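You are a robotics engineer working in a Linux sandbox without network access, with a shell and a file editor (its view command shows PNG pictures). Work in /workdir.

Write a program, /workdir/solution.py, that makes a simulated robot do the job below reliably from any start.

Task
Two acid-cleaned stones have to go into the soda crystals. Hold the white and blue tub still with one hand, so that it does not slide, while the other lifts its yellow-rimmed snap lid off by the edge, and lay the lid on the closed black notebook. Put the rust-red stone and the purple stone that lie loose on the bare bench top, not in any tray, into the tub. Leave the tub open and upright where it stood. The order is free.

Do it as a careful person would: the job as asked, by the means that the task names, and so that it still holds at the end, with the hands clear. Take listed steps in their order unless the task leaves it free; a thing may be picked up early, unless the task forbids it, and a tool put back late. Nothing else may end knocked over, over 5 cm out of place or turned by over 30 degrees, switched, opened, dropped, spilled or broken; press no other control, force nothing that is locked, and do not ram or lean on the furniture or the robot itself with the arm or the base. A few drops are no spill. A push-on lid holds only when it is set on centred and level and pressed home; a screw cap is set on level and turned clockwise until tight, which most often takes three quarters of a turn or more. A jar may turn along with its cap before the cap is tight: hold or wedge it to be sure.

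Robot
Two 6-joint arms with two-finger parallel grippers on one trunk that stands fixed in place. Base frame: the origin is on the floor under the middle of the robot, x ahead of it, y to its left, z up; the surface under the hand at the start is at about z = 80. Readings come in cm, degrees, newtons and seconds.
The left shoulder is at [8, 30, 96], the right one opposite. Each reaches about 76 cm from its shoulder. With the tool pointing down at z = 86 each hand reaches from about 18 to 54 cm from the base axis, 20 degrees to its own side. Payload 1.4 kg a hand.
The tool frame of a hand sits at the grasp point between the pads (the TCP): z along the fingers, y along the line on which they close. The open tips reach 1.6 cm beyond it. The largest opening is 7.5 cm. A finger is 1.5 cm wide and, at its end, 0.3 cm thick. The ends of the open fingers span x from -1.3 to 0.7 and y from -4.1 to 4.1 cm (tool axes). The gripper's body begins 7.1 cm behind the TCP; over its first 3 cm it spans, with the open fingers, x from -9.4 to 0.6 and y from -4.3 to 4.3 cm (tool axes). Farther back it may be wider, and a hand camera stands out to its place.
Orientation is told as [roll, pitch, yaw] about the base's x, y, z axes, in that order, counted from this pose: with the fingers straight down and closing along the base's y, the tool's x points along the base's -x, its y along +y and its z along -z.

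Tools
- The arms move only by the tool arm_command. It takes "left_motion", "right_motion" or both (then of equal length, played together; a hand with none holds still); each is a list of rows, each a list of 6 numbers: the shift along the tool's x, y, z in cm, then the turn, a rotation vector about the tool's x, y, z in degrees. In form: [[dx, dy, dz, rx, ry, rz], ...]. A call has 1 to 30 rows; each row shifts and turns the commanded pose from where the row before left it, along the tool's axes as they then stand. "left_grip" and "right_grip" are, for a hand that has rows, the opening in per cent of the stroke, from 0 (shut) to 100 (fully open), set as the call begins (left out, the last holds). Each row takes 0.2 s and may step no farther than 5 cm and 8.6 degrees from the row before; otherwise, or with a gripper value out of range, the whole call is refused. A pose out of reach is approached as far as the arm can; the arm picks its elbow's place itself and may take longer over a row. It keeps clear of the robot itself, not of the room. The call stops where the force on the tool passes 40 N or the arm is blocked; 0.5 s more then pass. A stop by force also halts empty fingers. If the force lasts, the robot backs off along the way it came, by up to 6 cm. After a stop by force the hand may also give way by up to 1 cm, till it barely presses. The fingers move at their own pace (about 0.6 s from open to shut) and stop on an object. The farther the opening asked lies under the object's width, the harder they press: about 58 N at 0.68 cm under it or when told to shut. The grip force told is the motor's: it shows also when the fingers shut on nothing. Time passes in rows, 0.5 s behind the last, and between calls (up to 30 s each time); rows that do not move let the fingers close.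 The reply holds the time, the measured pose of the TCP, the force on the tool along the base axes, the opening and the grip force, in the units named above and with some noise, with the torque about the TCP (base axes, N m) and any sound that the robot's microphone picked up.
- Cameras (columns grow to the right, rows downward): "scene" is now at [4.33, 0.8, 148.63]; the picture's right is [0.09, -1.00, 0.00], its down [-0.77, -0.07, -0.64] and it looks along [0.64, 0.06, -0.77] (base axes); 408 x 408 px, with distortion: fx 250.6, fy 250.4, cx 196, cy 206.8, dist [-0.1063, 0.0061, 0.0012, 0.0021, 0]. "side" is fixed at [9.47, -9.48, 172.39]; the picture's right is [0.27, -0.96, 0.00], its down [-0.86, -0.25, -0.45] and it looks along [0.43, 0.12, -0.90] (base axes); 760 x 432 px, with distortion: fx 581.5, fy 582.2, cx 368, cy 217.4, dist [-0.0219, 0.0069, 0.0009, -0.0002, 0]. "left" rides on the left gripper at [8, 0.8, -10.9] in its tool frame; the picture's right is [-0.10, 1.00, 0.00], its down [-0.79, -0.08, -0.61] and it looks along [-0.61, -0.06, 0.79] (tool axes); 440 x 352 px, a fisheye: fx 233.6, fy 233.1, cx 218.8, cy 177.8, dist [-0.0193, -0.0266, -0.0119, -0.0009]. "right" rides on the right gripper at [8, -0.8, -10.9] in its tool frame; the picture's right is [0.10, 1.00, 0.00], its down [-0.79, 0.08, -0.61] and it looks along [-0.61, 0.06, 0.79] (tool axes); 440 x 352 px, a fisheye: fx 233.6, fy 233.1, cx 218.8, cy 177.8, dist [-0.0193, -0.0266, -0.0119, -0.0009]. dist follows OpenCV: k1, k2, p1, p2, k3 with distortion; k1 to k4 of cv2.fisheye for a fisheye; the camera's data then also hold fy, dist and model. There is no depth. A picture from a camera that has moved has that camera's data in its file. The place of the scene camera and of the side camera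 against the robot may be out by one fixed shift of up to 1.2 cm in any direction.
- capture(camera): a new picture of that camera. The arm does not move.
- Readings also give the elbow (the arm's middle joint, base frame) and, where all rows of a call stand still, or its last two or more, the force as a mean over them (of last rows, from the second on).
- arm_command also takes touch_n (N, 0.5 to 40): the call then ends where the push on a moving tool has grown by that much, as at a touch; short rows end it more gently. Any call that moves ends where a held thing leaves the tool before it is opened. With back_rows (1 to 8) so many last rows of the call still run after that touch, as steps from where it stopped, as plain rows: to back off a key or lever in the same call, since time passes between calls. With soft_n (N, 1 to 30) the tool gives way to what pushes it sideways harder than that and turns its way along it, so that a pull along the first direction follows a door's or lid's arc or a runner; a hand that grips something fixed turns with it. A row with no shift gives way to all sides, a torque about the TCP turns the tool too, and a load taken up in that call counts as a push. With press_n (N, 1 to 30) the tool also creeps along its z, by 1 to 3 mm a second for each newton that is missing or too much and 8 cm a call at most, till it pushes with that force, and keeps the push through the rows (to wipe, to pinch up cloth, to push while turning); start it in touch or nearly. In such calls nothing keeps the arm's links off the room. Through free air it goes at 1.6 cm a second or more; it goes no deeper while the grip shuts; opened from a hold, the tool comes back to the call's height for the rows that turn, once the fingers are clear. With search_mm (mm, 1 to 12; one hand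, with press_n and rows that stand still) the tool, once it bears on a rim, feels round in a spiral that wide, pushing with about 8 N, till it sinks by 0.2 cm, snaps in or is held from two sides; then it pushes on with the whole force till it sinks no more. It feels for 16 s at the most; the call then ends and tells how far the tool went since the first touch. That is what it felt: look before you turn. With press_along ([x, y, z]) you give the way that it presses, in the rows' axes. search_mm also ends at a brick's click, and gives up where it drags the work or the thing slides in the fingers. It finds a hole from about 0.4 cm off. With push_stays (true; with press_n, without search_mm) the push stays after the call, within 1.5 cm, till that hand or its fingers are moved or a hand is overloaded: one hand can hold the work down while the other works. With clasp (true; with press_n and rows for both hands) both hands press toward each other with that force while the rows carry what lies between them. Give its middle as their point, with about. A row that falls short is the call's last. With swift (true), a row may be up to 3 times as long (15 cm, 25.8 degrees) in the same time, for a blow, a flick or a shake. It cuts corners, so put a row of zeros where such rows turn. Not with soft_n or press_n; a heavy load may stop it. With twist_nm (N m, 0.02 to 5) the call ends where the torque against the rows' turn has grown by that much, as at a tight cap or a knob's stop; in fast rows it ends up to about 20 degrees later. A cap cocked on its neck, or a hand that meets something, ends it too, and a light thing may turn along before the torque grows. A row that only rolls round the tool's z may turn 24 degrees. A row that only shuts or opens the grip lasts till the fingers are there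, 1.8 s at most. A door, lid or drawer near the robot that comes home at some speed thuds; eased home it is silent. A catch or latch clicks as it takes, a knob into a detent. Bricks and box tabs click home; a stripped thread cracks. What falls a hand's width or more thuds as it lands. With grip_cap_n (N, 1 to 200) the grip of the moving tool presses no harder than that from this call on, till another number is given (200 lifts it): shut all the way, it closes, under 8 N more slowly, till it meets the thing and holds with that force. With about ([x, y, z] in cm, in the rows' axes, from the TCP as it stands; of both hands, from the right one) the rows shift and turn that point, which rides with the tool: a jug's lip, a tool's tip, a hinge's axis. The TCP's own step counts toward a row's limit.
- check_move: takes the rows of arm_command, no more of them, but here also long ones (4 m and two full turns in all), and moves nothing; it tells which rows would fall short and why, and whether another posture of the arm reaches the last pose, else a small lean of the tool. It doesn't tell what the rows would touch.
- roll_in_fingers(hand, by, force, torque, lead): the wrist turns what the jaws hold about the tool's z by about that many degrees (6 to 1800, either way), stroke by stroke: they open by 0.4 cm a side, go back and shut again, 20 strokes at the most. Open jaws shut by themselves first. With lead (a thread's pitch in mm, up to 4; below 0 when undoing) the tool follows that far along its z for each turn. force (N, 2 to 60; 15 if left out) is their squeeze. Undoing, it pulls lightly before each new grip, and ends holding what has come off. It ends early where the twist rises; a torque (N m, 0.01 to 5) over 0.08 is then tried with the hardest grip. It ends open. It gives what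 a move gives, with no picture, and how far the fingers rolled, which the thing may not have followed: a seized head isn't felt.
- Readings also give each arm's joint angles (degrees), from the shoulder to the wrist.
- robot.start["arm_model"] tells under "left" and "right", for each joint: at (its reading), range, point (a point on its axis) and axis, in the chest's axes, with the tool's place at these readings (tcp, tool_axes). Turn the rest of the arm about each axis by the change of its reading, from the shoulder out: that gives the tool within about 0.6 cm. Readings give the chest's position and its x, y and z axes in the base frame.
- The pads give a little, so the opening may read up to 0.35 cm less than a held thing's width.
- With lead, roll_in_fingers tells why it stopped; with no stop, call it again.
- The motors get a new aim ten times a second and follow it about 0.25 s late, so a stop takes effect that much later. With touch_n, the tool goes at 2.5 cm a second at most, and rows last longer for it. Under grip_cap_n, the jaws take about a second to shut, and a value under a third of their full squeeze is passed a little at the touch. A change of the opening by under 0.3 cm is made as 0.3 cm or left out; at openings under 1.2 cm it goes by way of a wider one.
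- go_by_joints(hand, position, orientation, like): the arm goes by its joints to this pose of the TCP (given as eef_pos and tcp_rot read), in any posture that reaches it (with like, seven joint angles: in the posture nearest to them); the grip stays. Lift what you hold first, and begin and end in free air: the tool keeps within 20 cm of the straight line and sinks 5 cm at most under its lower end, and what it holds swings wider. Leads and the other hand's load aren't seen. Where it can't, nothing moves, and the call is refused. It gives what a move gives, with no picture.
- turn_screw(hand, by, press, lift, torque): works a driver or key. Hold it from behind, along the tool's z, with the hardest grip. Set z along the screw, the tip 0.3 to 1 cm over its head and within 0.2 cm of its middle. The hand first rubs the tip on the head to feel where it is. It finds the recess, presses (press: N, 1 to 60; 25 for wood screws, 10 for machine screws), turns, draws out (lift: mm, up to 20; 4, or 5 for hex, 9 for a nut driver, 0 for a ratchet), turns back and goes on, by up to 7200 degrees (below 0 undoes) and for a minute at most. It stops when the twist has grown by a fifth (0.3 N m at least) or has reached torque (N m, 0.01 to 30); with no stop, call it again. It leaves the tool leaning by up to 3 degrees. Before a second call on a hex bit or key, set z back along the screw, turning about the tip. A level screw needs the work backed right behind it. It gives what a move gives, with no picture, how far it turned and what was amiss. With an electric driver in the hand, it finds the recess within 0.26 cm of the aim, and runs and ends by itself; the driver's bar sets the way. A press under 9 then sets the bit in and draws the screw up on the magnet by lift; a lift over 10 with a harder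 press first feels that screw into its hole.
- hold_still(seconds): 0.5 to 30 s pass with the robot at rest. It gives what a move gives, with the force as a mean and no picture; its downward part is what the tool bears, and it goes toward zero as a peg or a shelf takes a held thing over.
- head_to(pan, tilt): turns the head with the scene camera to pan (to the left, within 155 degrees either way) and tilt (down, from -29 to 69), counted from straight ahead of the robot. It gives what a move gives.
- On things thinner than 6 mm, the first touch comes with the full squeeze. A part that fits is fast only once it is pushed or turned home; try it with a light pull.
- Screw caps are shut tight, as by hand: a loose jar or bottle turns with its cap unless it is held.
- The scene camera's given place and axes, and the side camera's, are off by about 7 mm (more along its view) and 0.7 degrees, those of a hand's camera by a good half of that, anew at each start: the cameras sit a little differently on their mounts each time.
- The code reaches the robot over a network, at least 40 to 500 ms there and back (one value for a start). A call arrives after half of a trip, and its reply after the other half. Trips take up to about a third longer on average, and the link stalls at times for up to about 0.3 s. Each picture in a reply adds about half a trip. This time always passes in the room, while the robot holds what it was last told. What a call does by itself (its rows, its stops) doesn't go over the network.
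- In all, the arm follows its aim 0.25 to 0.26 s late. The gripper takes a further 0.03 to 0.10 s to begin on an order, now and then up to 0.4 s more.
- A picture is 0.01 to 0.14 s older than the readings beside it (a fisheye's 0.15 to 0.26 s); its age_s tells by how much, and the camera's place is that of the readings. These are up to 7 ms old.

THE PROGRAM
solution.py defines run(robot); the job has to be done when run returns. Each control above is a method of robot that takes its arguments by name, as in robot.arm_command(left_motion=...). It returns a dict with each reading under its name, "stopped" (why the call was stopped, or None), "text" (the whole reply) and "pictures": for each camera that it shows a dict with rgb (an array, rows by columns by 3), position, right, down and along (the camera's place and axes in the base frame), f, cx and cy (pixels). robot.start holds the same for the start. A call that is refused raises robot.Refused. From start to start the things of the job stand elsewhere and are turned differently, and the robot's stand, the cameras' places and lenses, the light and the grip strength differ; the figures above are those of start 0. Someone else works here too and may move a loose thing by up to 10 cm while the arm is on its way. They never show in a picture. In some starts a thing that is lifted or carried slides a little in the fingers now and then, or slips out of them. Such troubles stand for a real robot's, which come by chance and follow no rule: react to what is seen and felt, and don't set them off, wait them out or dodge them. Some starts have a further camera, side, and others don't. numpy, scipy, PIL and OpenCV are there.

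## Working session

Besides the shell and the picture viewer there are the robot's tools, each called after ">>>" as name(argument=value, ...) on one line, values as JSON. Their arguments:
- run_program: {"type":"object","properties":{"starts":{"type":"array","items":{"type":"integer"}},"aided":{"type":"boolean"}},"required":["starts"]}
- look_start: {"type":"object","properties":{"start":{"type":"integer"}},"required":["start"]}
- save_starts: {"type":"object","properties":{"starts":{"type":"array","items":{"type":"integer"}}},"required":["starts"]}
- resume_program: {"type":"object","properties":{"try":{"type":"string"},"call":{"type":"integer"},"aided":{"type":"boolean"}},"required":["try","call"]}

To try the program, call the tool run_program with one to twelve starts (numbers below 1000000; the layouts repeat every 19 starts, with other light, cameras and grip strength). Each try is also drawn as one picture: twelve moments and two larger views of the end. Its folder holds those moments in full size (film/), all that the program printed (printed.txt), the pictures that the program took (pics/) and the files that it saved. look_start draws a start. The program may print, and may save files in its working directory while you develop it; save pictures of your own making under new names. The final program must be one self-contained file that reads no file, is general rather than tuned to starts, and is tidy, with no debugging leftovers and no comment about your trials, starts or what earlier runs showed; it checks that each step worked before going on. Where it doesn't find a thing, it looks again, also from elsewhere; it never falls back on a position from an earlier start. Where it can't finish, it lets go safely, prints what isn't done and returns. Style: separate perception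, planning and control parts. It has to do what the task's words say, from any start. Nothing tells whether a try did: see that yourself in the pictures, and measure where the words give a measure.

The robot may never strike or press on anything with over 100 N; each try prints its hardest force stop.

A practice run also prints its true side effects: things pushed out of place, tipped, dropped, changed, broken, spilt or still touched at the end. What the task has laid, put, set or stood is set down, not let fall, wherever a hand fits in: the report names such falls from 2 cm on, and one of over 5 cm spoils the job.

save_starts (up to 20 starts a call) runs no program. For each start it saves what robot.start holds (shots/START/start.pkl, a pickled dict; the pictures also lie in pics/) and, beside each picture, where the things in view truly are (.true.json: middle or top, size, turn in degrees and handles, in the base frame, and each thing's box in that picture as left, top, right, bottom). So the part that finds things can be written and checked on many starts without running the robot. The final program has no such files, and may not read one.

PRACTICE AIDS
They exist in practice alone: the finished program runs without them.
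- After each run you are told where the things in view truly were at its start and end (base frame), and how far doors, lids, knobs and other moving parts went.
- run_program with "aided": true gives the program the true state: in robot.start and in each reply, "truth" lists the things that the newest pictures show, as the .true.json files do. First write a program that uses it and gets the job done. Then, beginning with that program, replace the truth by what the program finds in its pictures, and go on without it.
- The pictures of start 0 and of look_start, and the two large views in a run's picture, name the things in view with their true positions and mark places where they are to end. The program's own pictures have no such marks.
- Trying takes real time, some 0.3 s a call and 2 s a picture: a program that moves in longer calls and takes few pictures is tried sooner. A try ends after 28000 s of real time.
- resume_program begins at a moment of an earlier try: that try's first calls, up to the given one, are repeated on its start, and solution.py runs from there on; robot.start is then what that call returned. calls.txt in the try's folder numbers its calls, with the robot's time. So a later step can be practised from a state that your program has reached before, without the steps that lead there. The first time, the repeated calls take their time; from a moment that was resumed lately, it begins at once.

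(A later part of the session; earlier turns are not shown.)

>>> run_program(starts=[1,2,3,4,5,6], aided=true)

```text
start 1: the program ran to its end; ended at 526 s after 320 calls; force stops 0; side effects: none; picture: runs/035_start1/film.png
truly, at the start (base frame, cm): soda crystals tub middle [63.1, 11.7, 85.4], turned 165.0 degrees; field-found jasper middle [53.4, -0.3, 81.4], turned -44.0 degrees; field-found fluorite middle [66.5, -15.5, 81.4], turned -166.0 degrees; notebook middle [57.0, 40.0, 80.6], turned -90.0 degrees; microfibre cloth middle [58.1, -50.1, 80.3], its own corners [[41.5, -33.1, 80.3], [41.3, -65.5, 80.4], [73.6, -66.3, 80.3], [73.8, -34.0, 80.5]], 100% lying open; lid middle [63.1, 11.7, 90.6], turned 165.0 degrees; nail brush middle [76.0, -36.0, 81.7], turned -80.0 degrees; green stilbite note middle [76.2, 33.4, 80.8], its own corners [[74.0, 36.4, 80.8], [73.9, 30.6, 80.8], [79.1, 31.7, 80.8], [78.8, 35.5, 80.8]], 100% lying open; peach stilbite on basalt middle [76.8, 33.2, 82.0], turned -90.0 degrees; green bismuth note middle [77.4, 27.0, 80.8], its own corners [[75.1, 29.3, 80.9], [74.6, 25.1, 80.8], [79.8, 24.3, 80.8], [79.6, 29.8, 80.8]], 100% lying open; bismuth crystal middle [77.2, 25.6, 81.6], turned -90.0 degrees; red agate geode middle [76.5, 40.5, 81.9], turned -90.0 degrees; big amethyst cluster middle [76.2, 17.7, 82.9], turned -90.0 degrees; narrow geode half middle [77.6, 43.2, 81.7], turned -90.0 degrees; dark blue dyed geode half middle [76.1, 49.9, 81.7], turned -90.0 degrees; alabaster slab middle [80.9, 27.0, 81.4], turned -90.0 degrees
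truly, at the end (base frame, cm): soda crystals tub middle [64.2, 12.8, 85.4], turned 163.0 degrees; field-found jasper middle [51.2, 6.0, 81.4], turned -43.0 degrees; field-found fluorite middle [66.5, -15.5, 81.4], turned -166.0 degrees; lid middle [57.3, 39.5, 81.8], turned -171.0 degrees; notebook middle [57.0, 40.0, 80.6], turned -90.0 degrees; microfibre cloth middle [58.1, -50.1, 80.3], its own corners [[41.5, -33.1, 80.3], [41.3, -65.5, 80.4], [73.6, -66.3, 80.3], [73.8, -34.0, 80.5]], 100% lying open; peach stilbite on basalt middle [76.8, 33.2, 82.0], turned -90.0 degrees; red agate geode middle [76.5, 40.5, 81.9], turned -90.0 degrees; nail brush middle [76.0, -36.0, 81.7], turned -80.0 degrees; green stilbite note middle [76.2, 33.4, 80.8], its own corners [[74.0, 36.4, 80.8], [73.9, 30.6, 80.8], [79.1, 31.7, 80.8], [78.8, 35.5, 80.8]], 100% lying open; narrow geode half middle [77.6, 43.2, 81.7], turned -90.0 degrees
Looking again, as the notebook lies out of the left hand's reach.
Not done: the rust-red stone isn't in the tub; the purple stone isn't in the tub.

start 2: the program ran to its end; ended at 245 s after 176 calls; force stops 0; side effects: none; picture: runs/035_start2/film.png
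truly, at the start (base frame, cm): soda crystals tub middle [42.9, -0.4, 85.4], turned 160.0 degrees; field-found jasper middle [56.8, -21.0, 81.4], turned -24.0 degrees; field-found fluorite middle [57.6, 2.6, 81.4], turned 76.0 degrees; notebook middle [47.0, 30.0, 80.6], turned -90.0 degrees; red agate geode middle [66.5, 30.5, 81.9], turned -90.0 degrees; green stilbite note middle [66.2, 23.4, 80.8], its own corners [[64.0, 26.4, 80.8], [63.9, 20.6, 80.8], [69.1, 21.7, 80.8], [68.8, 25.5, 80.8]], 100% lying open; dark blue dyed geode half middle [66.1, 39.9, 81.7], turned -90.0 degrees; peach stilbite on basalt middle [66.8, 23.2, 82.0], turned -90.0 degrees; narrow geode half middle [67.6, 33.2, 81.7], turned -90.0 degrees; lid middle [42.9, -0.4, 90.6], turned 160.0 degrees; pink geodes note middle [67.5, 40.3, 80.8], its own corners [[64.6, 42.6, 80.8], [65.4, 37.7, 80.8], [69.7, 37.7, 80.8], [70.5, 42.6, 80.8]], 100% lying open; steel pin magnet middle [69.0, -24.0, 81.3], turned -90.0 degrees; green bismuth note middle [67.4, 17.0, 80.8], its own corners [[65.1, 19.3, 80.9], [64.6, 15.1, 80.8], [69.8, 14.3, 80.8], [69.6, 19.8, 80.8]], 100% lying open; nail brush middle [66.0, -46.0, 81.7], turned -80.0 degrees; teal dyed geode half middle [68.7, 42.2, 81.7], turned -90.0 degrees; bismuth crystal middle [67.2, 15.6, 81.6], turned -90.0 degrees
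truly, at the end (base frame, cm): soda crystals tub middle [43.5, 0.3, 85.4], turned 163.0 degrees; field-found jasper middle [44.2, 0.6, 83.1], turned 12.0 degrees; field-found fluorite middle [57.6, 2.6, 81.4], turned 76.0 degrees; lid middle [46.9, 29.6, 81.8], turned -175.0 degrees; notebook middle [46.8, 30.1, 80.6], turned -90.0 degrees; dark blue dyed geode half middle [66.1, 39.9, 81.7], turned -90.0 degrees; red agate geode middle [66.5, 30.5, 81.9], turned -90.0 degrees; nail brush middle [66.0, -46.0, 81.7], turned -80.0 degrees; narrow geode half middle [67.6, 33.2, 81.7], turned -90.0 degrees; teal dyed geode half middle [68.7, 42.2, 81.7], turned -90.0 degrees; pink geodes note middle [67.5, 40.3, 80.8], its own corners [[64.6, 42.6, 80.8], [65.4, 37.7, 80.8], [69.7, 37.7, 80.8], [70.5, 42.6, 80.8]], 100% lying open; round desert rose middle [65.5, 51.0, 82.7], turned -90.0 degrees; small grey geode half middle [70.4, 36.9, 81.6], turned -90.0 degrees; peach stilbite on basalt middle [66.8, 23.2, 82.0], turned -90.0 degrees; green stilbite note middle [66.2, 23.4, 80.8], its own corners [[64.0, 26.4, 80.8], [63.9, 20.6, 80.8], [69.1, 21.7, 80.8], [68.8, 25.5, 80.8]], 100% lying open; wide pink geode half middle [72.2, 33.1, 82.2], turned -90.0 degrees
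Looking again, as the stones lie out of reach.
Looking again, as the purple stone isn't where it was seen.
Looking again, as the purple stone isn't where it was seen.
Looking again, as the purple stone isn't where it was seen.
Looking again, as the purple stone isn't where it was seen.
Looking again, as the purple stone isn't where it was seen.
Not done: the purple stone isn't in the tub.

start 3: the program ran to its end; ended at 306 s after 208 calls; force stops 0; side effects: none; picture: runs/035_start3/film.png
truly, at the start (base frame, cm): soda crystals tub middle [43.7, 14.2, 85.4], turned 67.0 degrees; field-found jasper middle [49.1, -1.0, 81.4], turned 33.0 degrees; field-found fluorite middle [67.0, -2.7, 81.4], turned 14.0 degrees; notebook middle [52.0, 35.0, 80.6], turned -90.0 degrees; lid middle [43.7, 14.2, 90.6], turned 67.0 degrees; microfibre cloth middle [53.1, -55.1, 80.3], its own corners [[36.5, -38.1, 80.3], [36.3, -70.5, 80.4], [68.6, -71.3, 80.3], [68.8, -39.0, 80.5]], 100% lying open; green stilbite note middle [71.2, 28.4, 80.8], its own corners [[69.0, 31.4, 80.8], [68.9, 25.6, 80.8], [74.1, 26.7, 80.8], [73.8, 30.5, 80.8]], 100% lying open; peach stilbite on basalt middle [71.8, 28.2, 82.0], turned -90.0 degrees; red agate geode middle [71.5, 35.5, 81.9], turned -90.0 degrees; nail brush middle [71.0, -41.0, 81.7], turned -80.0 degrees; green bismuth note middle [72.4, 22.0, 80.8], its own corners [[70.1, 24.3, 80.9], [69.6, 20.1, 80.8], [74.8, 19.3, 80.8], [74.6, 24.8, 80.8]], 100% lying open; narrow geode half middle [72.6, 38.2, 81.7], turned -90.0 degrees; bismuth crystal middle [72.2, 20.6, 81.6], turned -90.0 degrees; dark blue dyed geode half middle [71.1, 44.9, 81.7], turned -90.0 degrees; big amethyst cluster middle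 [71.2, 12.7, 82.9], turned -90.0 degrees; pink geodes note middle [72.5, 45.3, 80.8], its own corners [[69.6, 47.6, 80.8], [70.4, 42.7, 80.8], [74.7, 42.7, 80.8], [75.5, 47.6, 80.8]], 100% lying open
truly, at the end (base frame, cm): soda crystals tub middle [44.6, 14.3, 85.4], turned 58.0 degrees; field-found jasper middle [49.1, -1.0, 81.4], turned 33.0 degrees; field-found fluorite middle [67.0, -2.7, 81.4], turned 14.0 degrees; lid middle [51.7, 34.6, 81.8], turned 78.0 degrees; notebook middle [51.8, 35.1, 80.6], turned -90.0 degrees; microfibre cloth middle [53.1, -55.1, 80.3], its own corners [[36.5, -38.1, 80.3], [36.3, -70.5, 80.4], [68.6, -71.3, 80.3], [68.8, -39.0, 80.5]], 100% lying open; red agate geode middle [71.5, 35.5, 81.9], turned -90.0 degrees; nail brush middle [71.0, -41.0, 81.7], turned -80.0 degrees; dark blue dyed geode half middle [71.1, 44.9, 81.7], turned -90.0 degrees; narrow geode half middle [72.6, 38.2, 81.7], turned -90.0 degrees; peach stilbite on basalt middle [71.8, 28.2, 82.0], turned -90.0 degrees; green stilbite note middle [71.2, 28.4, 80.8], its own corners [[69.0, 31.4, 80.8], [68.9, 25.6, 80.8], [74.1, 26.7, 80.8], [73.8, 30.5, 80.8]], 100% lying open; pink geodes note middle [72.5, 45.3, 80.8], its own corners [[69.6, 47.6, 80.8], [70.4, 42.7, 80.8], [74.7, 42.7, 80.8], [75.5, 47.6, 80.8]], 100% lying open; teal dyed geode half middle [73.7, 47.2, 81.7], turned -90.0 degrees; small grey geode half middle [75.4, 41.9, 81.6], turned -90.0 degrees; wide pink geode half middle [77.2, 38.1, 82.2], turned -90.0 degrees
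Looking again, as the rust-red stone isn't where it was seen.
Looking again, as the rust-red stone isn't where it was seen.
Looking again, as the rust-red stone isn't where it was seen.
Looking again, as the rust-red stone isn't where it was seen.
Looking again, as the rust-red stone isn't where it was seen.
Looking again, as the rust-red stone isn't where it was seen.
Looking again, as the rust-red stone isn't where it was seen.
Not done: the rust-red stone isn't in the tub; the purple stone isn't in the tub.

start 4: the program ran to its end; ended at 311 s after 230 calls; force stops 0; side effects: none; picture: runs/035_start4/film.png
truly, at the start (base frame, cm): soda crystals tub middle [53.0, 16.8, 85.4], turned -8.0 degrees; field-found jasper middle [43.3, -9.4, 81.4], turned 131.0 degrees; field-found fluorite middle [64.4, -7.5, 81.4], turned -88.0 degrees; notebook middle [47.0, 35.0, 80.6], turned -90.0 degrees; lid middle [53.0, 16.8, 90.6], turned -8.0 degrees; microfibre cloth middle [48.1, -55.1, 80.3], its own corners [[31.5, -38.1, 80.3], [31.3, -70.5, 80.4], [63.6, -71.3, 80.3], [63.8, -39.0, 80.5]], 100% lying open; green stilbite note middle [66.2, 28.4, 80.8], its own corners [[64.0, 31.4, 80.8], [63.9, 25.6, 80.8], [69.1, 26.7, 80.8], [68.8, 30.5, 80.8]], 100% lying open; peach stilbite on basalt middle [66.8, 28.2, 82.0], turned -90.0 degrees; red agate geode middle [66.5, 35.5, 81.9], turned -90.0 degrees; small bismuth bar middle [65.3, 19.9, 81.2], turned -90.0 degrees; nail brush middle [66.0, -41.0, 81.7], turned -80.0 degrees; green bismuth note middle [67.4, 22.0, 80.8], its own corners [[65.1, 24.3, 80.9], [64.6, 20.1, 80.8], [69.8, 19.3, 80.8], [69.6, 24.8, 80.8]], 100% lying open; narrow geode half middle [67.6, 38.2, 81.7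], turned -90.0 degrees; bismuth crystal middle [67.2, 20.6, 81.6], turned -90.0 degrees; dark blue dyed geode half middle [66.1, 44.9, 81.7], turned -90.0 degrees; steel pin magnet middle [69.0, -19.0, 81.3], turned -90.0 degrees
truly, at the end (base frame, cm): soda crystals tub middle [53.5, 16.7, 85.4], turned -11.0 degrees; field-found jasper middle [54.3, 16.4, 83.1], turned 164.0 degrees; field-found fluorite middle [66.3, -6.5, 81.4], turned -126.0 degrees; lid middle [46.4, 34.1, 81.8], turned 13.0 degrees; notebook middle [47.0, 35.0, 80.6], turned -90.0 degrees; nail brush middle [66.0, -41.0, 81.7], turned -80.0 degrees; microfibre cloth middle [48.1, -55.1, 80.3], its own corners [[31.5, -38.1, 80.3], [31.3, -70.5, 80.4], [63.6, -71.3, 80.3], [63.8, -39.0, 80.5]], 100% lying open; red agate geode middle [66.5, 35.5, 81.9], turned -90.0 degrees; narrow geode half middle [67.6, 38.2, 81.7], turned -90.0 degrees; dark blue dyed geode half middle [66.1, 44.9, 81.7], turned -90.0 degrees; peach stilbite on basalt middle [66.8, 28.2, 82.0], turned -90.0 degrees; green stilbite note middle [66.2, 28.4, 80.8], its own corners [[64.0, 31.4, 80.8], [63.9, 25.6, 80.8], [69.1, 26.7, 80.8], [68.8, 30.5, 80.8]], 100% lying open; pink geodes note middle [67.5, 45.3, 80.8], its own corners [[64.6, 47.6, 80.8], [65.4, 42.7, 80.8], [69.7, 42.7, 80.8], [70.5, 47.6, 80.8]], 100% lying open; small grey geode half middle [70.4, 41.9, 81.6], turned -90.0 degrees; teal dyed geode half middle [68.7, 47.2, 81.7], turned -90.0 degrees; wide pink geode half middle [72.2, 38.1, 82.2], turned -90.0 degrees
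Looking again, as the rust-red stone isn't where it was seen.
Looking again, as the rust-red stone isn't where it was seen.
Looking again, as the rust-red stone isn't where it was seen.
Looking again, as the rust-red stone isn't where it was seen.
Looking again, as the rust-red stone isn't where it was seen.
Looking again, as the right hand has lost the purple stone.
Not done: the purple stone isn't in the tub.

start 5: the program ran to its end; ended at 248 s after 151 calls; force stops 0; side effects: none; picture: runs/035_start5/film.png
truly, at the start (base frame, cm): soda crystals tub middle [50.1, 11.1, 85.4], turned 61.0 degrees; field-found jasper middle [56.7, -3.5, 81.4], turned 47.0 degrees; field-found fluorite middle [64.0, -15.4, 81.4], turned 74.0 degrees; notebook middle [52.0, 35.0, 80.6], turned -90.0 degrees; lid middle [50.1, 11.1, 90.6], turned 61.0 degrees; microfibre cloth middle [53.1, -55.1, 80.3], its own corners [[36.5, -38.1, 80.3], [36.3, -70.5, 80.4], [68.6, -71.3, 80.3], [68.8, -39.0, 80.5]], 100% lying open; green stilbite note middle [71.2, 28.4, 80.8], its own corners [[69.0, 31.4, 80.8], [68.9, 25.6, 80.8], [74.1, 26.7, 80.8], [73.8, 30.5, 80.8]], 100% lying open; peach stilbite on basalt middle [71.8, 28.2, 82.0], turned -90.0 degrees; red agate geode middle [71.5, 35.5, 81.9], turned -90.0 degrees; small bismuth bar middle [70.3, 19.9, 81.2], turned -90.0 degrees; nail brush middle [71.0, -41.0, 81.7], turned -80.0 degrees; green bismuth note middle [72.4, 22.0, 80.8], its own corners [[70.1, 24.3, 80.9], [69.6, 20.1, 80.8], [74.8, 19.3, 80.8], [74.6, 24.8, 80.8]], 100% lying open; bismuth crystal middle [72.2, 20.6, 81.6], turned -90.0 degrees; big amethyst cluster middle [71.2, 12.7, 82.9], turned -90.0 degrees; steel pin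 magnet middle [74.0, -19.0, 81.3], turned -90.0 degrees; blue agate slice middle [76.4, 31.5, 81.1], turned -90.0 degrees
truly, at the end (base frame, cm): soda crystals tub middle [50.6, 11.5, 85.4], turned 58.0 degrees; field-found jasper middle [56.7, -3.5, 81.4], turned 47.0 degrees; field-found fluorite middle [64.0, -15.4, 81.4], turned 74.0 degrees; lid middle [51.9, 34.5, 81.8], turned 78.0 degrees; notebook middle [51.9, 35.1, 80.6], turned -90.0 degrees; microfibre cloth middle [53.1, -55.1, 80.3], its own corners [[36.5, -38.1, 80.3], [36.3, -70.5, 80.4], [68.6, -71.3, 80.3], [68.8, -39.0, 80.5]], 100% lying open; nail brush middle [71.0, -41.0, 81.7], turned -80.0 degrees; red agate geode middle [71.5, 35.5, 81.9], turned -90.0 degrees; peach stilbite on basalt middle [71.8, 28.2, 82.0], turned -90.0 degrees; green stilbite note middle [71.2, 28.4, 80.8], its own corners [[69.0, 31.4, 80.8], [68.9, 25.6, 80.8], [74.1, 26.7, 80.8], [73.8, 30.5, 80.8]], 100% lying open; small bismuth bar middle [70.3, 19.9, 81.2], turned -90.0 degrees; teal dyed geode half middle [73.7, 47.2, 81.7], turned -90.0 degrees; small grey geode half middle [75.4, 41.9, 81.6], turned -90.0 degrees; wide pink geode half middle [77.2, 38.1, 82.2], turned -90.0 degrees; green bismuth note middle [72.4, 22.0, 80.8], its own corners [[70.1, 24.3, 80.9], [69.6, 20.1, 80.8], [74.8, 19.3, 80.8], [74.6, 24.8, 80.8]], 100% lying open; bismuth crystal middle [72.2, 20.6, 81.6], turned -90.0 degrees
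Looking again, as the rust-red stone isn't where it was seen.
Looking again, as the rust-red stone isn't where it was seen.
Looking again, as the rust-red stone isn't where it was seen.
Looking again, as the rust-red stone isn't where it was seen.
Looking again, as the rust-red stone isn't where it was seen.
Looking again, as the rust-red stone isn't where it was seen.
Looking again, as the rust-red stone isn't where it was seen.
Not done: the rust-red stone isn't in the tub; the purple stone isn't in the tub.

start 6: the program ran to its end; ended at 709 s after 649 calls; force stops 0; side effects: none; picture: runs/035_start6/film.png
truly, at the start (base frame, cm): soda crystals tub middle [64.0, 15.7, 85.4], turned 73.0 degrees; field-found jasper middle [58.4, 1.6, 81.4], turned 88.0 degrees; field-found fluorite middle [68.9, -12.8, 81.4], turned 9.0 degrees; notebook middle [57.0, 35.0, 80.6], turned -90.0 degrees; lid middle [64.0, 15.7, 90.6], turned 73.0 degrees; microfibre cloth middle [58.1, -55.1, 80.3], its own corners [[41.5, -38.1, 80.3], [41.3, -70.5, 80.4], [73.6, -71.3, 80.3], [73.8, -39.0, 80.5]], 100% lying open; green stilbite note middle [76.2, 28.4, 80.8], its own corners [[74.0, 31.4, 80.8], [73.9, 25.6, 80.8], [79.1, 26.7, 80.8], [78.8, 30.5, 80.8]], 100% lying open; small bismuth bar middle [75.3, 19.9, 81.2], turned -90.0 degrees; peach stilbite on basalt middle [76.8, 28.2, 82.0], turned -90.0 degrees; red agate geode middle [76.5, 35.5, 81.9], turned -90.0 degrees; nail brush middle [76.0, -41.0, 81.7], turned -80.0 degrees; green bismuth note middle [77.4, 22.0, 80.8], its own corners [[75.1, 24.3, 80.9], [74.6, 20.1, 80.8], [79.8, 19.3, 80.8], [79.6, 24.8, 80.8]], 100% lying open; narrow geode half middle [77.6, 38.2, 81.7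], turned -90.0 degrees; bismuth crystal middle [77.2, 20.6, 81.6], turned -90.0 degrees; dark blue dyed geode half middle [76.1, 44.9, 81.7], turned -90.0 degrees; big amethyst cluster middle [76.2, 12.7, 82.9], turned -90.0 degrees
truly, at the end (base frame, cm): soda crystals tub middle [65.0, 18.2, 85.4], turned 55.0 degrees; field-found jasper middle [54.2, 3.9, 81.4], turned 128.0 degrees; field-found fluorite middle [68.9, -12.8, 81.4], turned 9.0 degrees; lid middle [56.6, 34.8, 81.8], turned 74.0 degrees; notebook middle [56.9, 35.0, 80.6], turned -90.0 degrees; red agate geode middle [76.5, 35.5, 81.9], turned -90.0 degrees; microfibre cloth middle [58.1, -55.1, 80.3], its own corners [[41.5, -38.1, 80.3], [41.3, -70.5, 80.4], [73.6, -71.3, 80.3], [73.8, -39.0, 80.5]], 100% lying open; dark blue dyed geode half middle [76.1, 44.9, 81.7], turned -90.0 degrees; narrow geode half middle [77.6, 38.2, 81.7], turned -90.0 degrees; peach stilbite on basalt middle [76.8, 28.2, 82.0], turned -90.0 degrees; green stilbite note middle [76.2, 28.4, 80.8], its own corners [[74.0, 31.4, 80.8], [73.9, 25.6, 80.8], [79.1, 26.7, 80.8], [78.8, 30.5, 80.8]], 100% lying open; pink geodes note middle [77.5, 45.3, 80.8], its own corners [[74.6, 47.6, 80.8], [75.4, 42.7, 80.8], [79.7, 42.7, 80.8], [80.5, 47.6, 80.8]], 100% lying open; small bismuth bar middle [75.3, 19.9, 81.2], turned -90.0 degrees; teal dyed geode half middle [78.7, 47.2, 81.7], turned -90.0 degrees; small grey geode half middle [80.4, 41.9, 81.6], turned -90.0 degrees; green bismuth note middle [77.4, 22.0, 80.8], its own corners [[75.1, 24.3, 80.9], [74.6, 20.1, 80.8], [79.8, 19.3, 80.8], [79.6, 24.8, 80.8]], 100% lying open
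Looking again, as the left hand doesn't see the tub where it stood.
Looking again, as the left hand doesn't see the tub where it stood.
Looking again, as the left hand doesn't see the tub where it stood.
Looking again, as the left hand doesn't see the tub where it stood.
Looking again, as the left hand doesn't see the tub where it stood.
Not done: the rust-red stone isn't in the tub; the purple stone isn't in the tub.
```

```bash
cd /workdir && cat > dev/log.sh <<'E'
#!/bin/bash
# log.sh run start [from pattern] : compact log without the servo lines
grep -vE '^\[[0-9]+\] (left|right) (shut|ajar) (0\.[789]|1\.)[^|]*$' /workdir/runs/$1_start$2/dbg.txt | sed -E 's/np.float64//g; s/ +/ /g' | sed -n "/${3:-.}/,\$p" | cut -c1-${W:-170} | head -${N:-60}
E
chmod +x dev/log.sh; for s in 1 6; do echo == $s; N=75 dev/log.sh 035 $s; done
```

```text
== 1
[0] camera error left [-0.08 -0.52 0.79] | T[63.1 11.7 85.4]/0 L[63.1 11.7 90.6]/0 J[53.4 -0.3 81.4]/0 F[66.5 -15.5 81.4]/0 N[57.0 40.0 80.6]/0
[1] camera error right [0.45 0.42 0.21] 
[2] scene 0.73 foot [62.71 11.14] nb [56.25 37.75] lid None purp [ 65.72 -15.54] 0.97 rust [53.27 -0.96] 0.93 purp [ 80.8 -14.54] 0.88 
[2] OpeningPlan(brace=72, thumb=84, thumb_dip=8, pinch=100, pinch_dip=8) 
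[7] right shut 0.93 foot [63.53 12.58 80.42] tilt [-0.53 -0.59] tcp [-1.81 -6.07 8.44] | T[63.3 11.9 85.4]/0 L[63.3 11.9 90.6]/0
[8] right shut 0.97 foot [63.64 12.78 80.45] tilt [-0.65 -0.56] tcp [-1.93 -5.76 8.3 ] | T[63.4 12.1 85.4]/0 L[63.4 12.1 90.6]/0
[15] left shut 0.98 foot [63.34 10.98 80.29] tilt [-4.31 -0.49] tcp [0.66 7.16 9.18] | T[63.4 12.2 85.4]/1 L[63.4 12.1 90.7]/1
[15] thumb w0.15 phi84 gap-0.02 h8.95 lean6.9 [-1. 12. -1.] [ 0. -13. 2.] 
[15] heard: pop | T[63.4 12.1 85.4]/1 L[63.4 12.0 90.9]/2
[15] pried heard: pop 15 1.25 
[16] left ajar 0.99 foot [63.88 12.02 80.05] tilt [-4.01 -0.41] tcp [ 1.11 8.97 10.68] | T[63.6 12.1 85.4]/0 L[63.6 12.2 90.7]/0
[20] pinched 0.89 | T[63.7 12.1 85.5]/2 L[63.8 12.0 90.9]/2
[21] right ajar 0.93 foot [64.08 12.53 80.47] tilt [-0.92 -0.9 ] tcp [-2.05 -5.66 7.99] | T[63.7 12.0 85.4]/0 L[63.7 11.9 93.8]/2
[22] lifted 0.89 | L[63.2 13.9 96.4]/3
[22] TROUBLE the notebook lies out of the left hand's reach 
[23] scene 0.57 foot [64.64 12.64] nb [57.25 39.25] lid None purp [ 66.73 -14.26] 0.93 rust [54.15 0.29] 0.92 purp [ 81.82 -13.27] 0.88 | L[53.9 36.6 112.1]/14
[24] notebook 0.81 [57.64 40.61 79.93] [-4.16 -1.97] 0.85 | L[57.2 38.7 91.3]/29
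[25] notebook 0.59 [57.42 40.63 79.95] [-3.27 -1.81] 0.85 | L[57.0 39.1 86.6]/27
[26] low | L[57.3 39.5 82.1]/3
[27] scene 0.55 foot [64.63 12.65] nb [57.25 39. ] lid [57.75 39.25 82.15] purp [ 66.74 -14.26] 0.96 rust [54.14 0.29] 0.95 purp [ 81.53 -13.19] 0.89 rust [ 76.11 -30.94]
[27] pick rust-red stone left az-32/dip68 7.50 5.00 relay 
[28] left near [54.14 0.29 81.4 ] rust [54.27 -2.01] 0.95 
[29] left near [54.27 -2.01 81.4 ] rust [54.02 -2.09] 0.95 
[29] left hand out of reach, approached as far as the arm can: row 4 (row 4: the arm can't take that pose from this posture; short by 0.8 cm and 0.0 degrees) 
[29] touch 80.50 [(1.29), (0.49), (0.06), (0.04)] [ 6. -5. 4.] 
[30] at stone [ 0.01 0.03 -0.25] 
[31] held 3.22 3.22 | J[52.4 -0.4 84.1]/0
[31] touch 80.46 [(1.18), (1.01), (0.98), (0.29), (0.04), (0.07)] [ 9. -7. 5.] | J[53.7 1.0 81.4]/1
[32] scene 0.56 foot [64.63 12.63] nb [57.25 39.25] lid [57.75 39.25 82.15] purp [ 66.74 -14.25] 0.96 rust [54.38 1.64] 0.93 purp [ 81.82 -13.26] 0.88 rust [ 76.09 -30.98
[32] pick rust-red stone left az-30/dip68 7.50 5.00 relay 
[33] left near [54.38 1.64 81.4 ] rust [54.8 -0.69] 0.97 purp [ 43.87 -13.05] 0.70 
[34] left near [54.8 -0.69 81.4 ] rust [54.27 -0.6 ] 0.98 
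[34] touch 80.45 [(2.09), (-0.01), (0.08)] [ 6. -3. 3.] 
[35] at stone [-0.03 -0.07 -0.23] 
[36] held 3.26 3.26 | J[54.0 0.4 85.0]/2
[36] touch 80.39 [(0.58), (0.72), (0.79), (0.88), (0.42), (0.16), (0.05)] [ 8. -6. 7.] | J[54.2 2.4 81.4]/1
[37] scene 0.56 foot [64.64 12.65] nb [57.25 39. ] lid [57.75 39.25 82.15] rust [54.91 2.92] 0.98 purp [ 66.79 -14.26] 0.98 purp [ 81.53 -13.19] 0.89 | J[54.2 2.4 81.4]/0
[37] pick rust-red stone left az-29/dip68 7.50 5.00 relay 
[38] left near [54.91 2.92 81.4 ] rust [55.32 0.69] 0.96 purp [ 43.76 -11.79] 0.81 
[39] left near [55.32 0.69 81.4 ] rust [54.73 0.92] 0.97 
[39] touch 80.41 [(0.98), (0.85), (0.05), (0.04)] [ 8. -4. 7.] 
[40] at stone [ 0.04 -0.12 -0.15] 
[41] held 3.26 3.26 | J[53.9 2.0 85.0]/0
[41] touch 80.43 [(0.25), (0.88), (0.9), (0.54), (0.49), (0.53), (0.03)] [ 0. -0. 2.] | J[55.0 3.3 81.4]/2
[42] scene 0.54 foot [64.64 12.65] nb [57.25 39. ] lid [57.75 39.25 82.15] purp [ 66.77 -14.26] 0.96 rust [55.76 3.82] 0.90 purp [ 81.53 -13.18] 0.89 | J[55.0 3.3 81.4]/0
[42] pick rust-red stone right az34/dip60 7.50 4.50 relay 
[43] right near [55.76 3.82 81.4 ] rust [55.55 3.4 ] 0.97 
[44] right near [55.55 3.4 81.4 ] rust [55.6 3.42] 0.90 
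[44] touch 80.05 [(0.36), (0.79), (0.72), (0.6), (0.03), (0.04)] [4. 2. 7.] 
[45] at stone [ 0.07 -0.01 -0.15] 
[46] held 4.70 4.70 | J[54.7 3.0 83.4]/1
[46] touch 80.09 [(0.31), (0.57), (0.65), (0.75), (0.76), (0.8), (0.02), (0.03)] [-3. -2. 5.] | J[52.9 4.2 81.5]/3
[47] scene 0.56 foot [64.64 12.65] nb [57.25 39.25] lid [57.75 39.25 82.15] rust [53.37 4.42] 0.97 purp [ 66.83 -14.26] 0.96 purp [ 81.53 -13.18] 0.88 | J[52.6 4.0 81.4]/
[47] pick rust-red stone left az-28/dip68 7.50 5.00 relay 
[48] left near [53.37 4.42 81.4 ] rust [53.66 2.21] 0.95 
[49] left near [53.66 2.21 81.4 ] rust [53.22 2.42] 0.98 
[49] touch 80.34 [(0.19), (0.76), (0.82), (0.35), (0.09)] [ 4. -2. 6.] 
[50] at stone [-0.01 0.04 -0.14] 
[51] held 3.22 3.22 | J[51.6 4.0 83.4]/2
[51] touch 80.38 [(0.14), (0.9), (0.6), (0.91), (0.5), (0.46), (0.04)] [ 4. -3. 5.] | J[53.4 4.8 81.5]/3
[52] scene 0.65 foot [65.07 13.33] nb [57.25 39. ] lid [57.75 39.25 82.15] purp [ 66.76 -14.28] 0.97 rust [54.2 5.35] 0.96 purp [ 81.54 -13.16] 0.88 | T[64.2 12.8 85.4]/0
[52] pick rust-red stone left az-37/dip68 7.50 4.86 relay 
[53] left near [54.2 5.35 81.4 ] rust [54.47 3.1 ] 0.97 
[54] left near [54.47 3.1 81.4 ] rust [54.04 3.38] 0.96 
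[54] touch 80.32 [(0.36), (0.77), (0.41), (0.58), (0.03)] [ 4. -2. 6.] 
[55] at stone [-0.13 0.05 -0.17] 
[56] held 3.26 3.26 | J[52.6 5.0 83.3]/2
[56] touch 80.35 [(0.22), (0.7), (0.77), (0.66), (0.64), (0.29), (0.04)] [ 2. -0. 6.] | J[51.2 6.0 81.5]/2
== 6
[0] camera error left [-0.18 -0.2 -0.07] | T[64.0 15.7 85.4]/0 L[64.0 15.7 90.6]/0 J[58.4 1.6 81.4]/0 F[68.9 -12.8 81.4]/0 N[57.0 35.0 80.6]/0
[1] camera error right [-0.35 -0.05 0.13] 
[2] scene 0.85 foot [64.05 14.88] nb [56.5 33.25] lid None rust [58.69 0.93] 1.00 purp [ 68.55 -13.45] 0.98 purp [ 72.94 -38.53] 0.71 
[2] OpeningPlan(brace=68, thumb=92, thumb_dip=8, pinch=108, pinch_dip=8) 
[6] right shut 0.98 foot [64.27 16.81 79.87] tilt [ 2.21 -0.29] tcp [-2.24 -5.68 8.51] | T[64.2 15.9 85.4]/0 L[64.2 15.9 90.6]/0
[10] left shut 0.99 foot [63.94 15.28 80.81] tilt [-3.77 -0.65] tcp [-0.52 8.48 7.83] | N[57.0 34.9 80.6]/0
[16] left shut 0.99 foot [63.54 14.54 80.97] tilt [-3.64 -1.01] tcp [-0.16 7.19 9.06] | T[63.9 15.9 85.4]/1 L[64.0 15.9 90.7]/1
[16] thumb w0.18 phi90 gap-0.02 h8.83 lean7.9 [ 1. 14. -1.] [ 8. -10. 2.] 
[16] pried 15 2.30 | T[63.9 16.0 85.6]/3 L[63.8 15.7 90.8]/3
[17] left shut 1.00 foot [63.94 15.55 80.69] tilt [-3.61 -0.89] tcp [ 0.42 9.24 10.38] | T[64.0 15.7 85.4]/0 L[64.0 15.7 90.6]/0
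[25] left shut 0.44 | T[63.4 16.0 86.2]/12 L[63.3 14.9 91.3]/12
[25] TROUBLE the left hand doesn't see the tub where it stood | T[64.0 16.0 85.8]/7 L[63.9 15.4 91.1]/7
[26] scene 0.84 foot [63.82 15.88] nb [56.5 33. ] lid None rust [58.69 0.95] 1.00 purp [ 68.6 -13.43] 0.97 purp [ 81.23 -19.96] 0.89 purp [ 73.66 -38.4 ] 0.76 | T[63.8 16
[26] OpeningPlan(brace=68, thumb=92, thumb_dip=8, pinch=108, pinch_dip=8) 
[31] right shut 0.97 foot [63.86 17.95 80.05] tilt [ 2.04 -0.66] tcp [-2.19 -5.74 8.61] | T[64.0 16.9 85.4]/0 L[64.0 16.9 90.6]/0
[32] right shut 0.98 foot [63.99 18.14 80.1 ] tilt [ 1.92 -0.26] tcp [-2.18 -5.7 8.33] | T[64.3 17.1 85.4]/0 L[64.3 17.1 90.6]/0
[44] left shut 0.98 foot [63.47 15.81 81.05] tilt [-4.17 -3.66] tcp [-0.15 7.16 8.88] | T[63.8 16.9 85.6]/3 L[63.8 16.6 90.9]/3
[44] thumb w0.18 phi91 gap-0.06 h8.75 lean10.1 [ 1. 12. 0.] [ 4. -11. 1.] 
[44] pried 15 2.30 | T[63.6 17.0 86.1]/11 L[63.5 16.0 91.3]/11
[45] left shut 1.00 foot [64.2 16.82 80.57] tilt [-3.49 -1.06] tcp [ 0.34 9.09 11.11] | T[64.2 17.0 85.4]/0 L[64.2 17.0 90.6]/0
[52] left shut 0.38 | T[63.7 17.0 86.2]/13 L[63.5 15.8 91.4]/13
[52] TROUBLE the left hand doesn't see the tub where it stood | T[64.5 17.1 85.6]/3 L[64.5 16.8 90.9]/3
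[53] scene 0.85 foot [64.61 16.97] nb [56.5 33.25] lid None rust [58.69 0.9 ] 0.99 purp [ 68.77 -13.44] 0.98 purp [ 81.03 -19.83] 0.91 purp [ 73.28 -38.56] 0.76 | T[64.6 
[53] OpeningPlan(brace=64, thumb=92, thumb_dip=8, pinch=108, pinch_dip=8) 
[57] right shut 0.93 foot [64.63 18.97 80.01] tilt [ 1.69 -0.3 ] tcp [-2.51 -5.6 8.43] | T[64.9 18.0 85.4]/0 L[64.9 18.0 90.6]/0
[58] right hand out of reach, approached as far as the arm can: row 1 (row 1: the arm is stretched; short by 0.8 cm and 0.0 degrees) 
[59] right hand out of reach, approached as far as the arm can: row 1 (row 1: the arm is stretched; short by 0.6 cm and 0.0 degrees) 
[68] left shut 0.98 foot [64.1 16.7 80.87] tilt [-3.85 -1.81] tcp [0.03 7.14 9.19] | T[64.4 18.0 85.5]/1 L[64.4 17.9 90.7]/1
[68] thumb w0.15 phi88 gap-0.07 h9.00 lean9.1 [-2. 12. -1.] [ 3. -12. 0.] 
[68] pried 15 2.30 | T[64.2 18.1 85.8]/7 L[64.1 17.5 91.1]/7
[69] left shut 1.00 foot [64.5 17.86 80.57] tilt [-3.5 -1.15] tcp [ 0.63 9.24 11.06] | T[64.5 18.0 85.4]/0 L[64.5 18.0 90.6]/0
[75] left shut 0.99 foot [64.38 17.4 80.8 ] tilt [-3.64 -0.87] tcp [-0.46 7.32 9.69] | T[64.5 17.9 85.4]/0 L[64.5 17.9 90.6]/0
[79] left shut 0.22 | T[63.6 17.8 86.2]/12 L[63.4 16.7 91.3]/12
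[79] TROUBLE the left hand doesn't see the tub where it stood | T[64.4 17.6 85.4]/0 L[64.4 17.6 90.6]/0
[80] scene 0.86 foot [64.53 16.81] nb [56.5 33.25] lid None rust [58.69 1.02] 0.93 purp [ 68.66 -13.4 ] 0.92 purp [ 73.02 -38.49] 0.71 | T[64.5 17.6 85.4]/0 L[64.5 17.6 9
[80] OpeningPlan(brace=64, thumb=92, thumb_dip=8, pinch=108, pinch_dip=8) 
[84] right shut 0.93 foot [64.78 18.72 79.85] tilt [ 2.07 -0.52] tcp [-2.57 -5.54 8.55] | T[65.0 18.0 85.4]/0 L[65.0 18.0 90.6]/0
[85] right shut 0.93 foot [64.76 18.84 79.76] tilt [ 1.99 -0.41] tcp [-2.62 -5.49 8.72] | T[65.1 18.2 85.4]/0 L[65.1 18.2 90.6]/0
[85] right hand out of reach, approached as far as the arm can: row 1 (row 1: the arm is stretched; short by 0.5 cm and 1.0 degrees) 
[87] right shut 0.99 foot [64.89 18.94 79.84] tilt [ 2.03 -0.3 ] tcp [-2.75 -5.5 7.65] | T[65.2 18.3 85.4]/0 L[65.2 18.3 90.6]/0
[95] left shut 0.69 foot [63.75 17.42 81.49] tilt [-3.91 -8.7 ] tcp [-0.32 6.96 9.18] | T[64.0 17.9 86.2]/12 L[64.2 16.8 91.3]/12
[95] thumb w0.07 phi93 gap-0.27 h9.28 lean12.4 [-4. 10. 2.] [ 6. -9. -1.] 
[95] pried 15 2.30 | T[63.9 18.0 86.2]/13 L[64.1 16.9 91.4]/13 J[58.5 1.6 81.4]/0
[96] left shut 1.00 foot [64.11 18.35 80.42] tilt [-3.35 -1.29] tcp [ 1.32 9.16 11.74] | T[64.1 18.5 85.4]/0 L[64.1 18.5 90.6]/0
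[103] left shut 0.98 foot [63.95 17.92 80.73] tilt [-3.63 -0.97] tcp [-0.29 7.25 9.3 ] | T[64.1 18.4 85.4]/0 L[64.1 18.4 90.6]/0
[104] left shut 0.40 | T[63.6 18.3 86.2]/12 L[63.7 17.2 91.3]/12
[104] TROUBLE the left hand doesn't see the tub where it stood | T[64.2 18.1 85.5]/1 L[64.2 17.9 90.7]/1
[105] scene 0.81 foot [64.21 17.46] nb [56.5 33. ] lid None rust [58.69 0.95] 1.00 purp [ 68.65 -13.4 ] 0.97 purp [ 81.24 -19.91] 0.92 purp [ 73.29 -38.46] 0.75 | T[64.2 
[105] OpeningPlan(brace=64, thumb=92, thumb_dip=8, pinch=108, pinch_dip=8) 
[109] right shut 0.97 foot [64.31 19.53 80.02] tilt [ 2.05 -0.2 ] tcp [-2.56 -5.57 8.33] | T[64.6 18.6 85.4]/0 L[64.6 18.6 90.6]/0
[117] right hand out of reach, approached as far as the arm can: row 2 (row 2: the arm is stretched; short by 0.7 cm and 1.0 degrees) 
[117] right hand out of reach, approached as far as the arm can: row 4 (row 4: the arm is stretched; short by 1.1 cm and 2.0 degrees) | T[64.4 18.6 85.4]/1 L[64.4 18.5 90
[118] thumb w0.15 phi92 gap-0.00 h8.94 lean7.5 [ 0. 11. -0.] [ 2. -10. 2.] 
[118] pried 15 2.30 | T[64.5 18.6 85.8]/6 L[64.4 18.1 91.0]/6
[119] left shut 1.00 foot [64.38 17.92 80.51] tilt [-3.52 -1.3 ] tcp [ 0.55 10.5 10.81] | T[64.4 18.0 85.4]/0 L[64.4 18.0 90.6]/0
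[126] left shut 0.37 | T[64.0 17.4 86.1]/10 L[64.0 16.5 91.2]/10
[126] TROUBLE the left hand doesn't see the tub where it stood | T[64.9 17.9 85.5]/2 L[64.9 17.7 90.7]/2
[127] scene 0.86 foot [64.89 17.33] nb [56.5 33.25] lid None rust [58.69 0.96] 1.00 purp [ 68.55 -13.42] 0.99 purp [ 73.38 -38.4 ] 0.72 | T[64.9 18.1 85.4]/0 L[64.9 18.1 
[127] OpeningPlan(brace=64, thumb=92, thumb_dip=8, pinch=108, pinch_dip=8) 
[130] right hand out of reach, approached as far as the arm can: row 1 (row 1: the arm is stretched; short by 0.6 cm and 1.0 degrees) 
[131] right hand out of reach, approached as far as the arm can: row 1 (row 1: the arm is stretched; short by 0.7 cm and 0.0 degrees) 
[133] right shut 0.93 foot [64.64 18.93 79.82] tilt [ 2.1 -0.43] tcp [-2.67 -5.45 8.84] | T[64.9 18.3 85.4]/0 L[64.9 18.3 90.6]/0
[133] right hand out of reach, approached as far as the arm can: row 1 (row 1: the arm is stretched; short by 0.5 cm and 1.0 degrees) 
[144] left shut 0.98 foot [64.51 16.99 80.73] tilt [-3.61 -0.62] tcp [-0.2 7.17 9.31] | T[64.9 18.4 85.4]/0 L[64.9 18.4 90.6]/0
[144] thumb w0.15 phi91 gap-0.04 h9.08 lean7.4 [-3. 13. 2.] [ 1. -15. 3.] 
[144] heard: pop | T[64.8 18.4 85.4]/0 L[64.8 18.4 90.8]/1
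[144] pried heard: pop 15 1.25 
[145] left ajar 1.00 foot [64.79 18.28 80.58] tilt [-3.55 -1.18] tcp [-0.03 8.81 10. ] | L[64.8 18.4 90.7]/0
[149] pinched 0.85 | T[65.0 18.2 85.4]/1 L[65.0 18.1 90.9]/3
[150] right ajar 1.00 foot [65.07 18.9 80.2 ] tilt [ 1.33 -0.65] tcp [-3.01 -5.41 6.98] | T[65.0 18.2 85.4]/0 L[64.9 18.0 93.7]/5
[151] lifted 0.85 | L[64.2 20.1 96.0]/5
[152] notebook 0.83 [57.27 36.17 79.98] [-2.7 -3.5] 0.85 | L[56.1 33.4 92.0]/30
[153] notebook 0.58 [57.14 36.12 79.93] [-1.94 -3.44] 0.85 | L[56.9 34.2 86.6]/31
[154] low | L[56.8 34.6 82.1]/3
[155] scene 0.69 foot [65.04 18.69] nb [56.25 34.25] lid [56.5 35. 82.15] rust [58.44 2.24] 1.00 purp [ 68.48 -12.13] 0.95 purp [ 81.01 -18.58] 0.91 rust [ 75.27 -36.58] 
```

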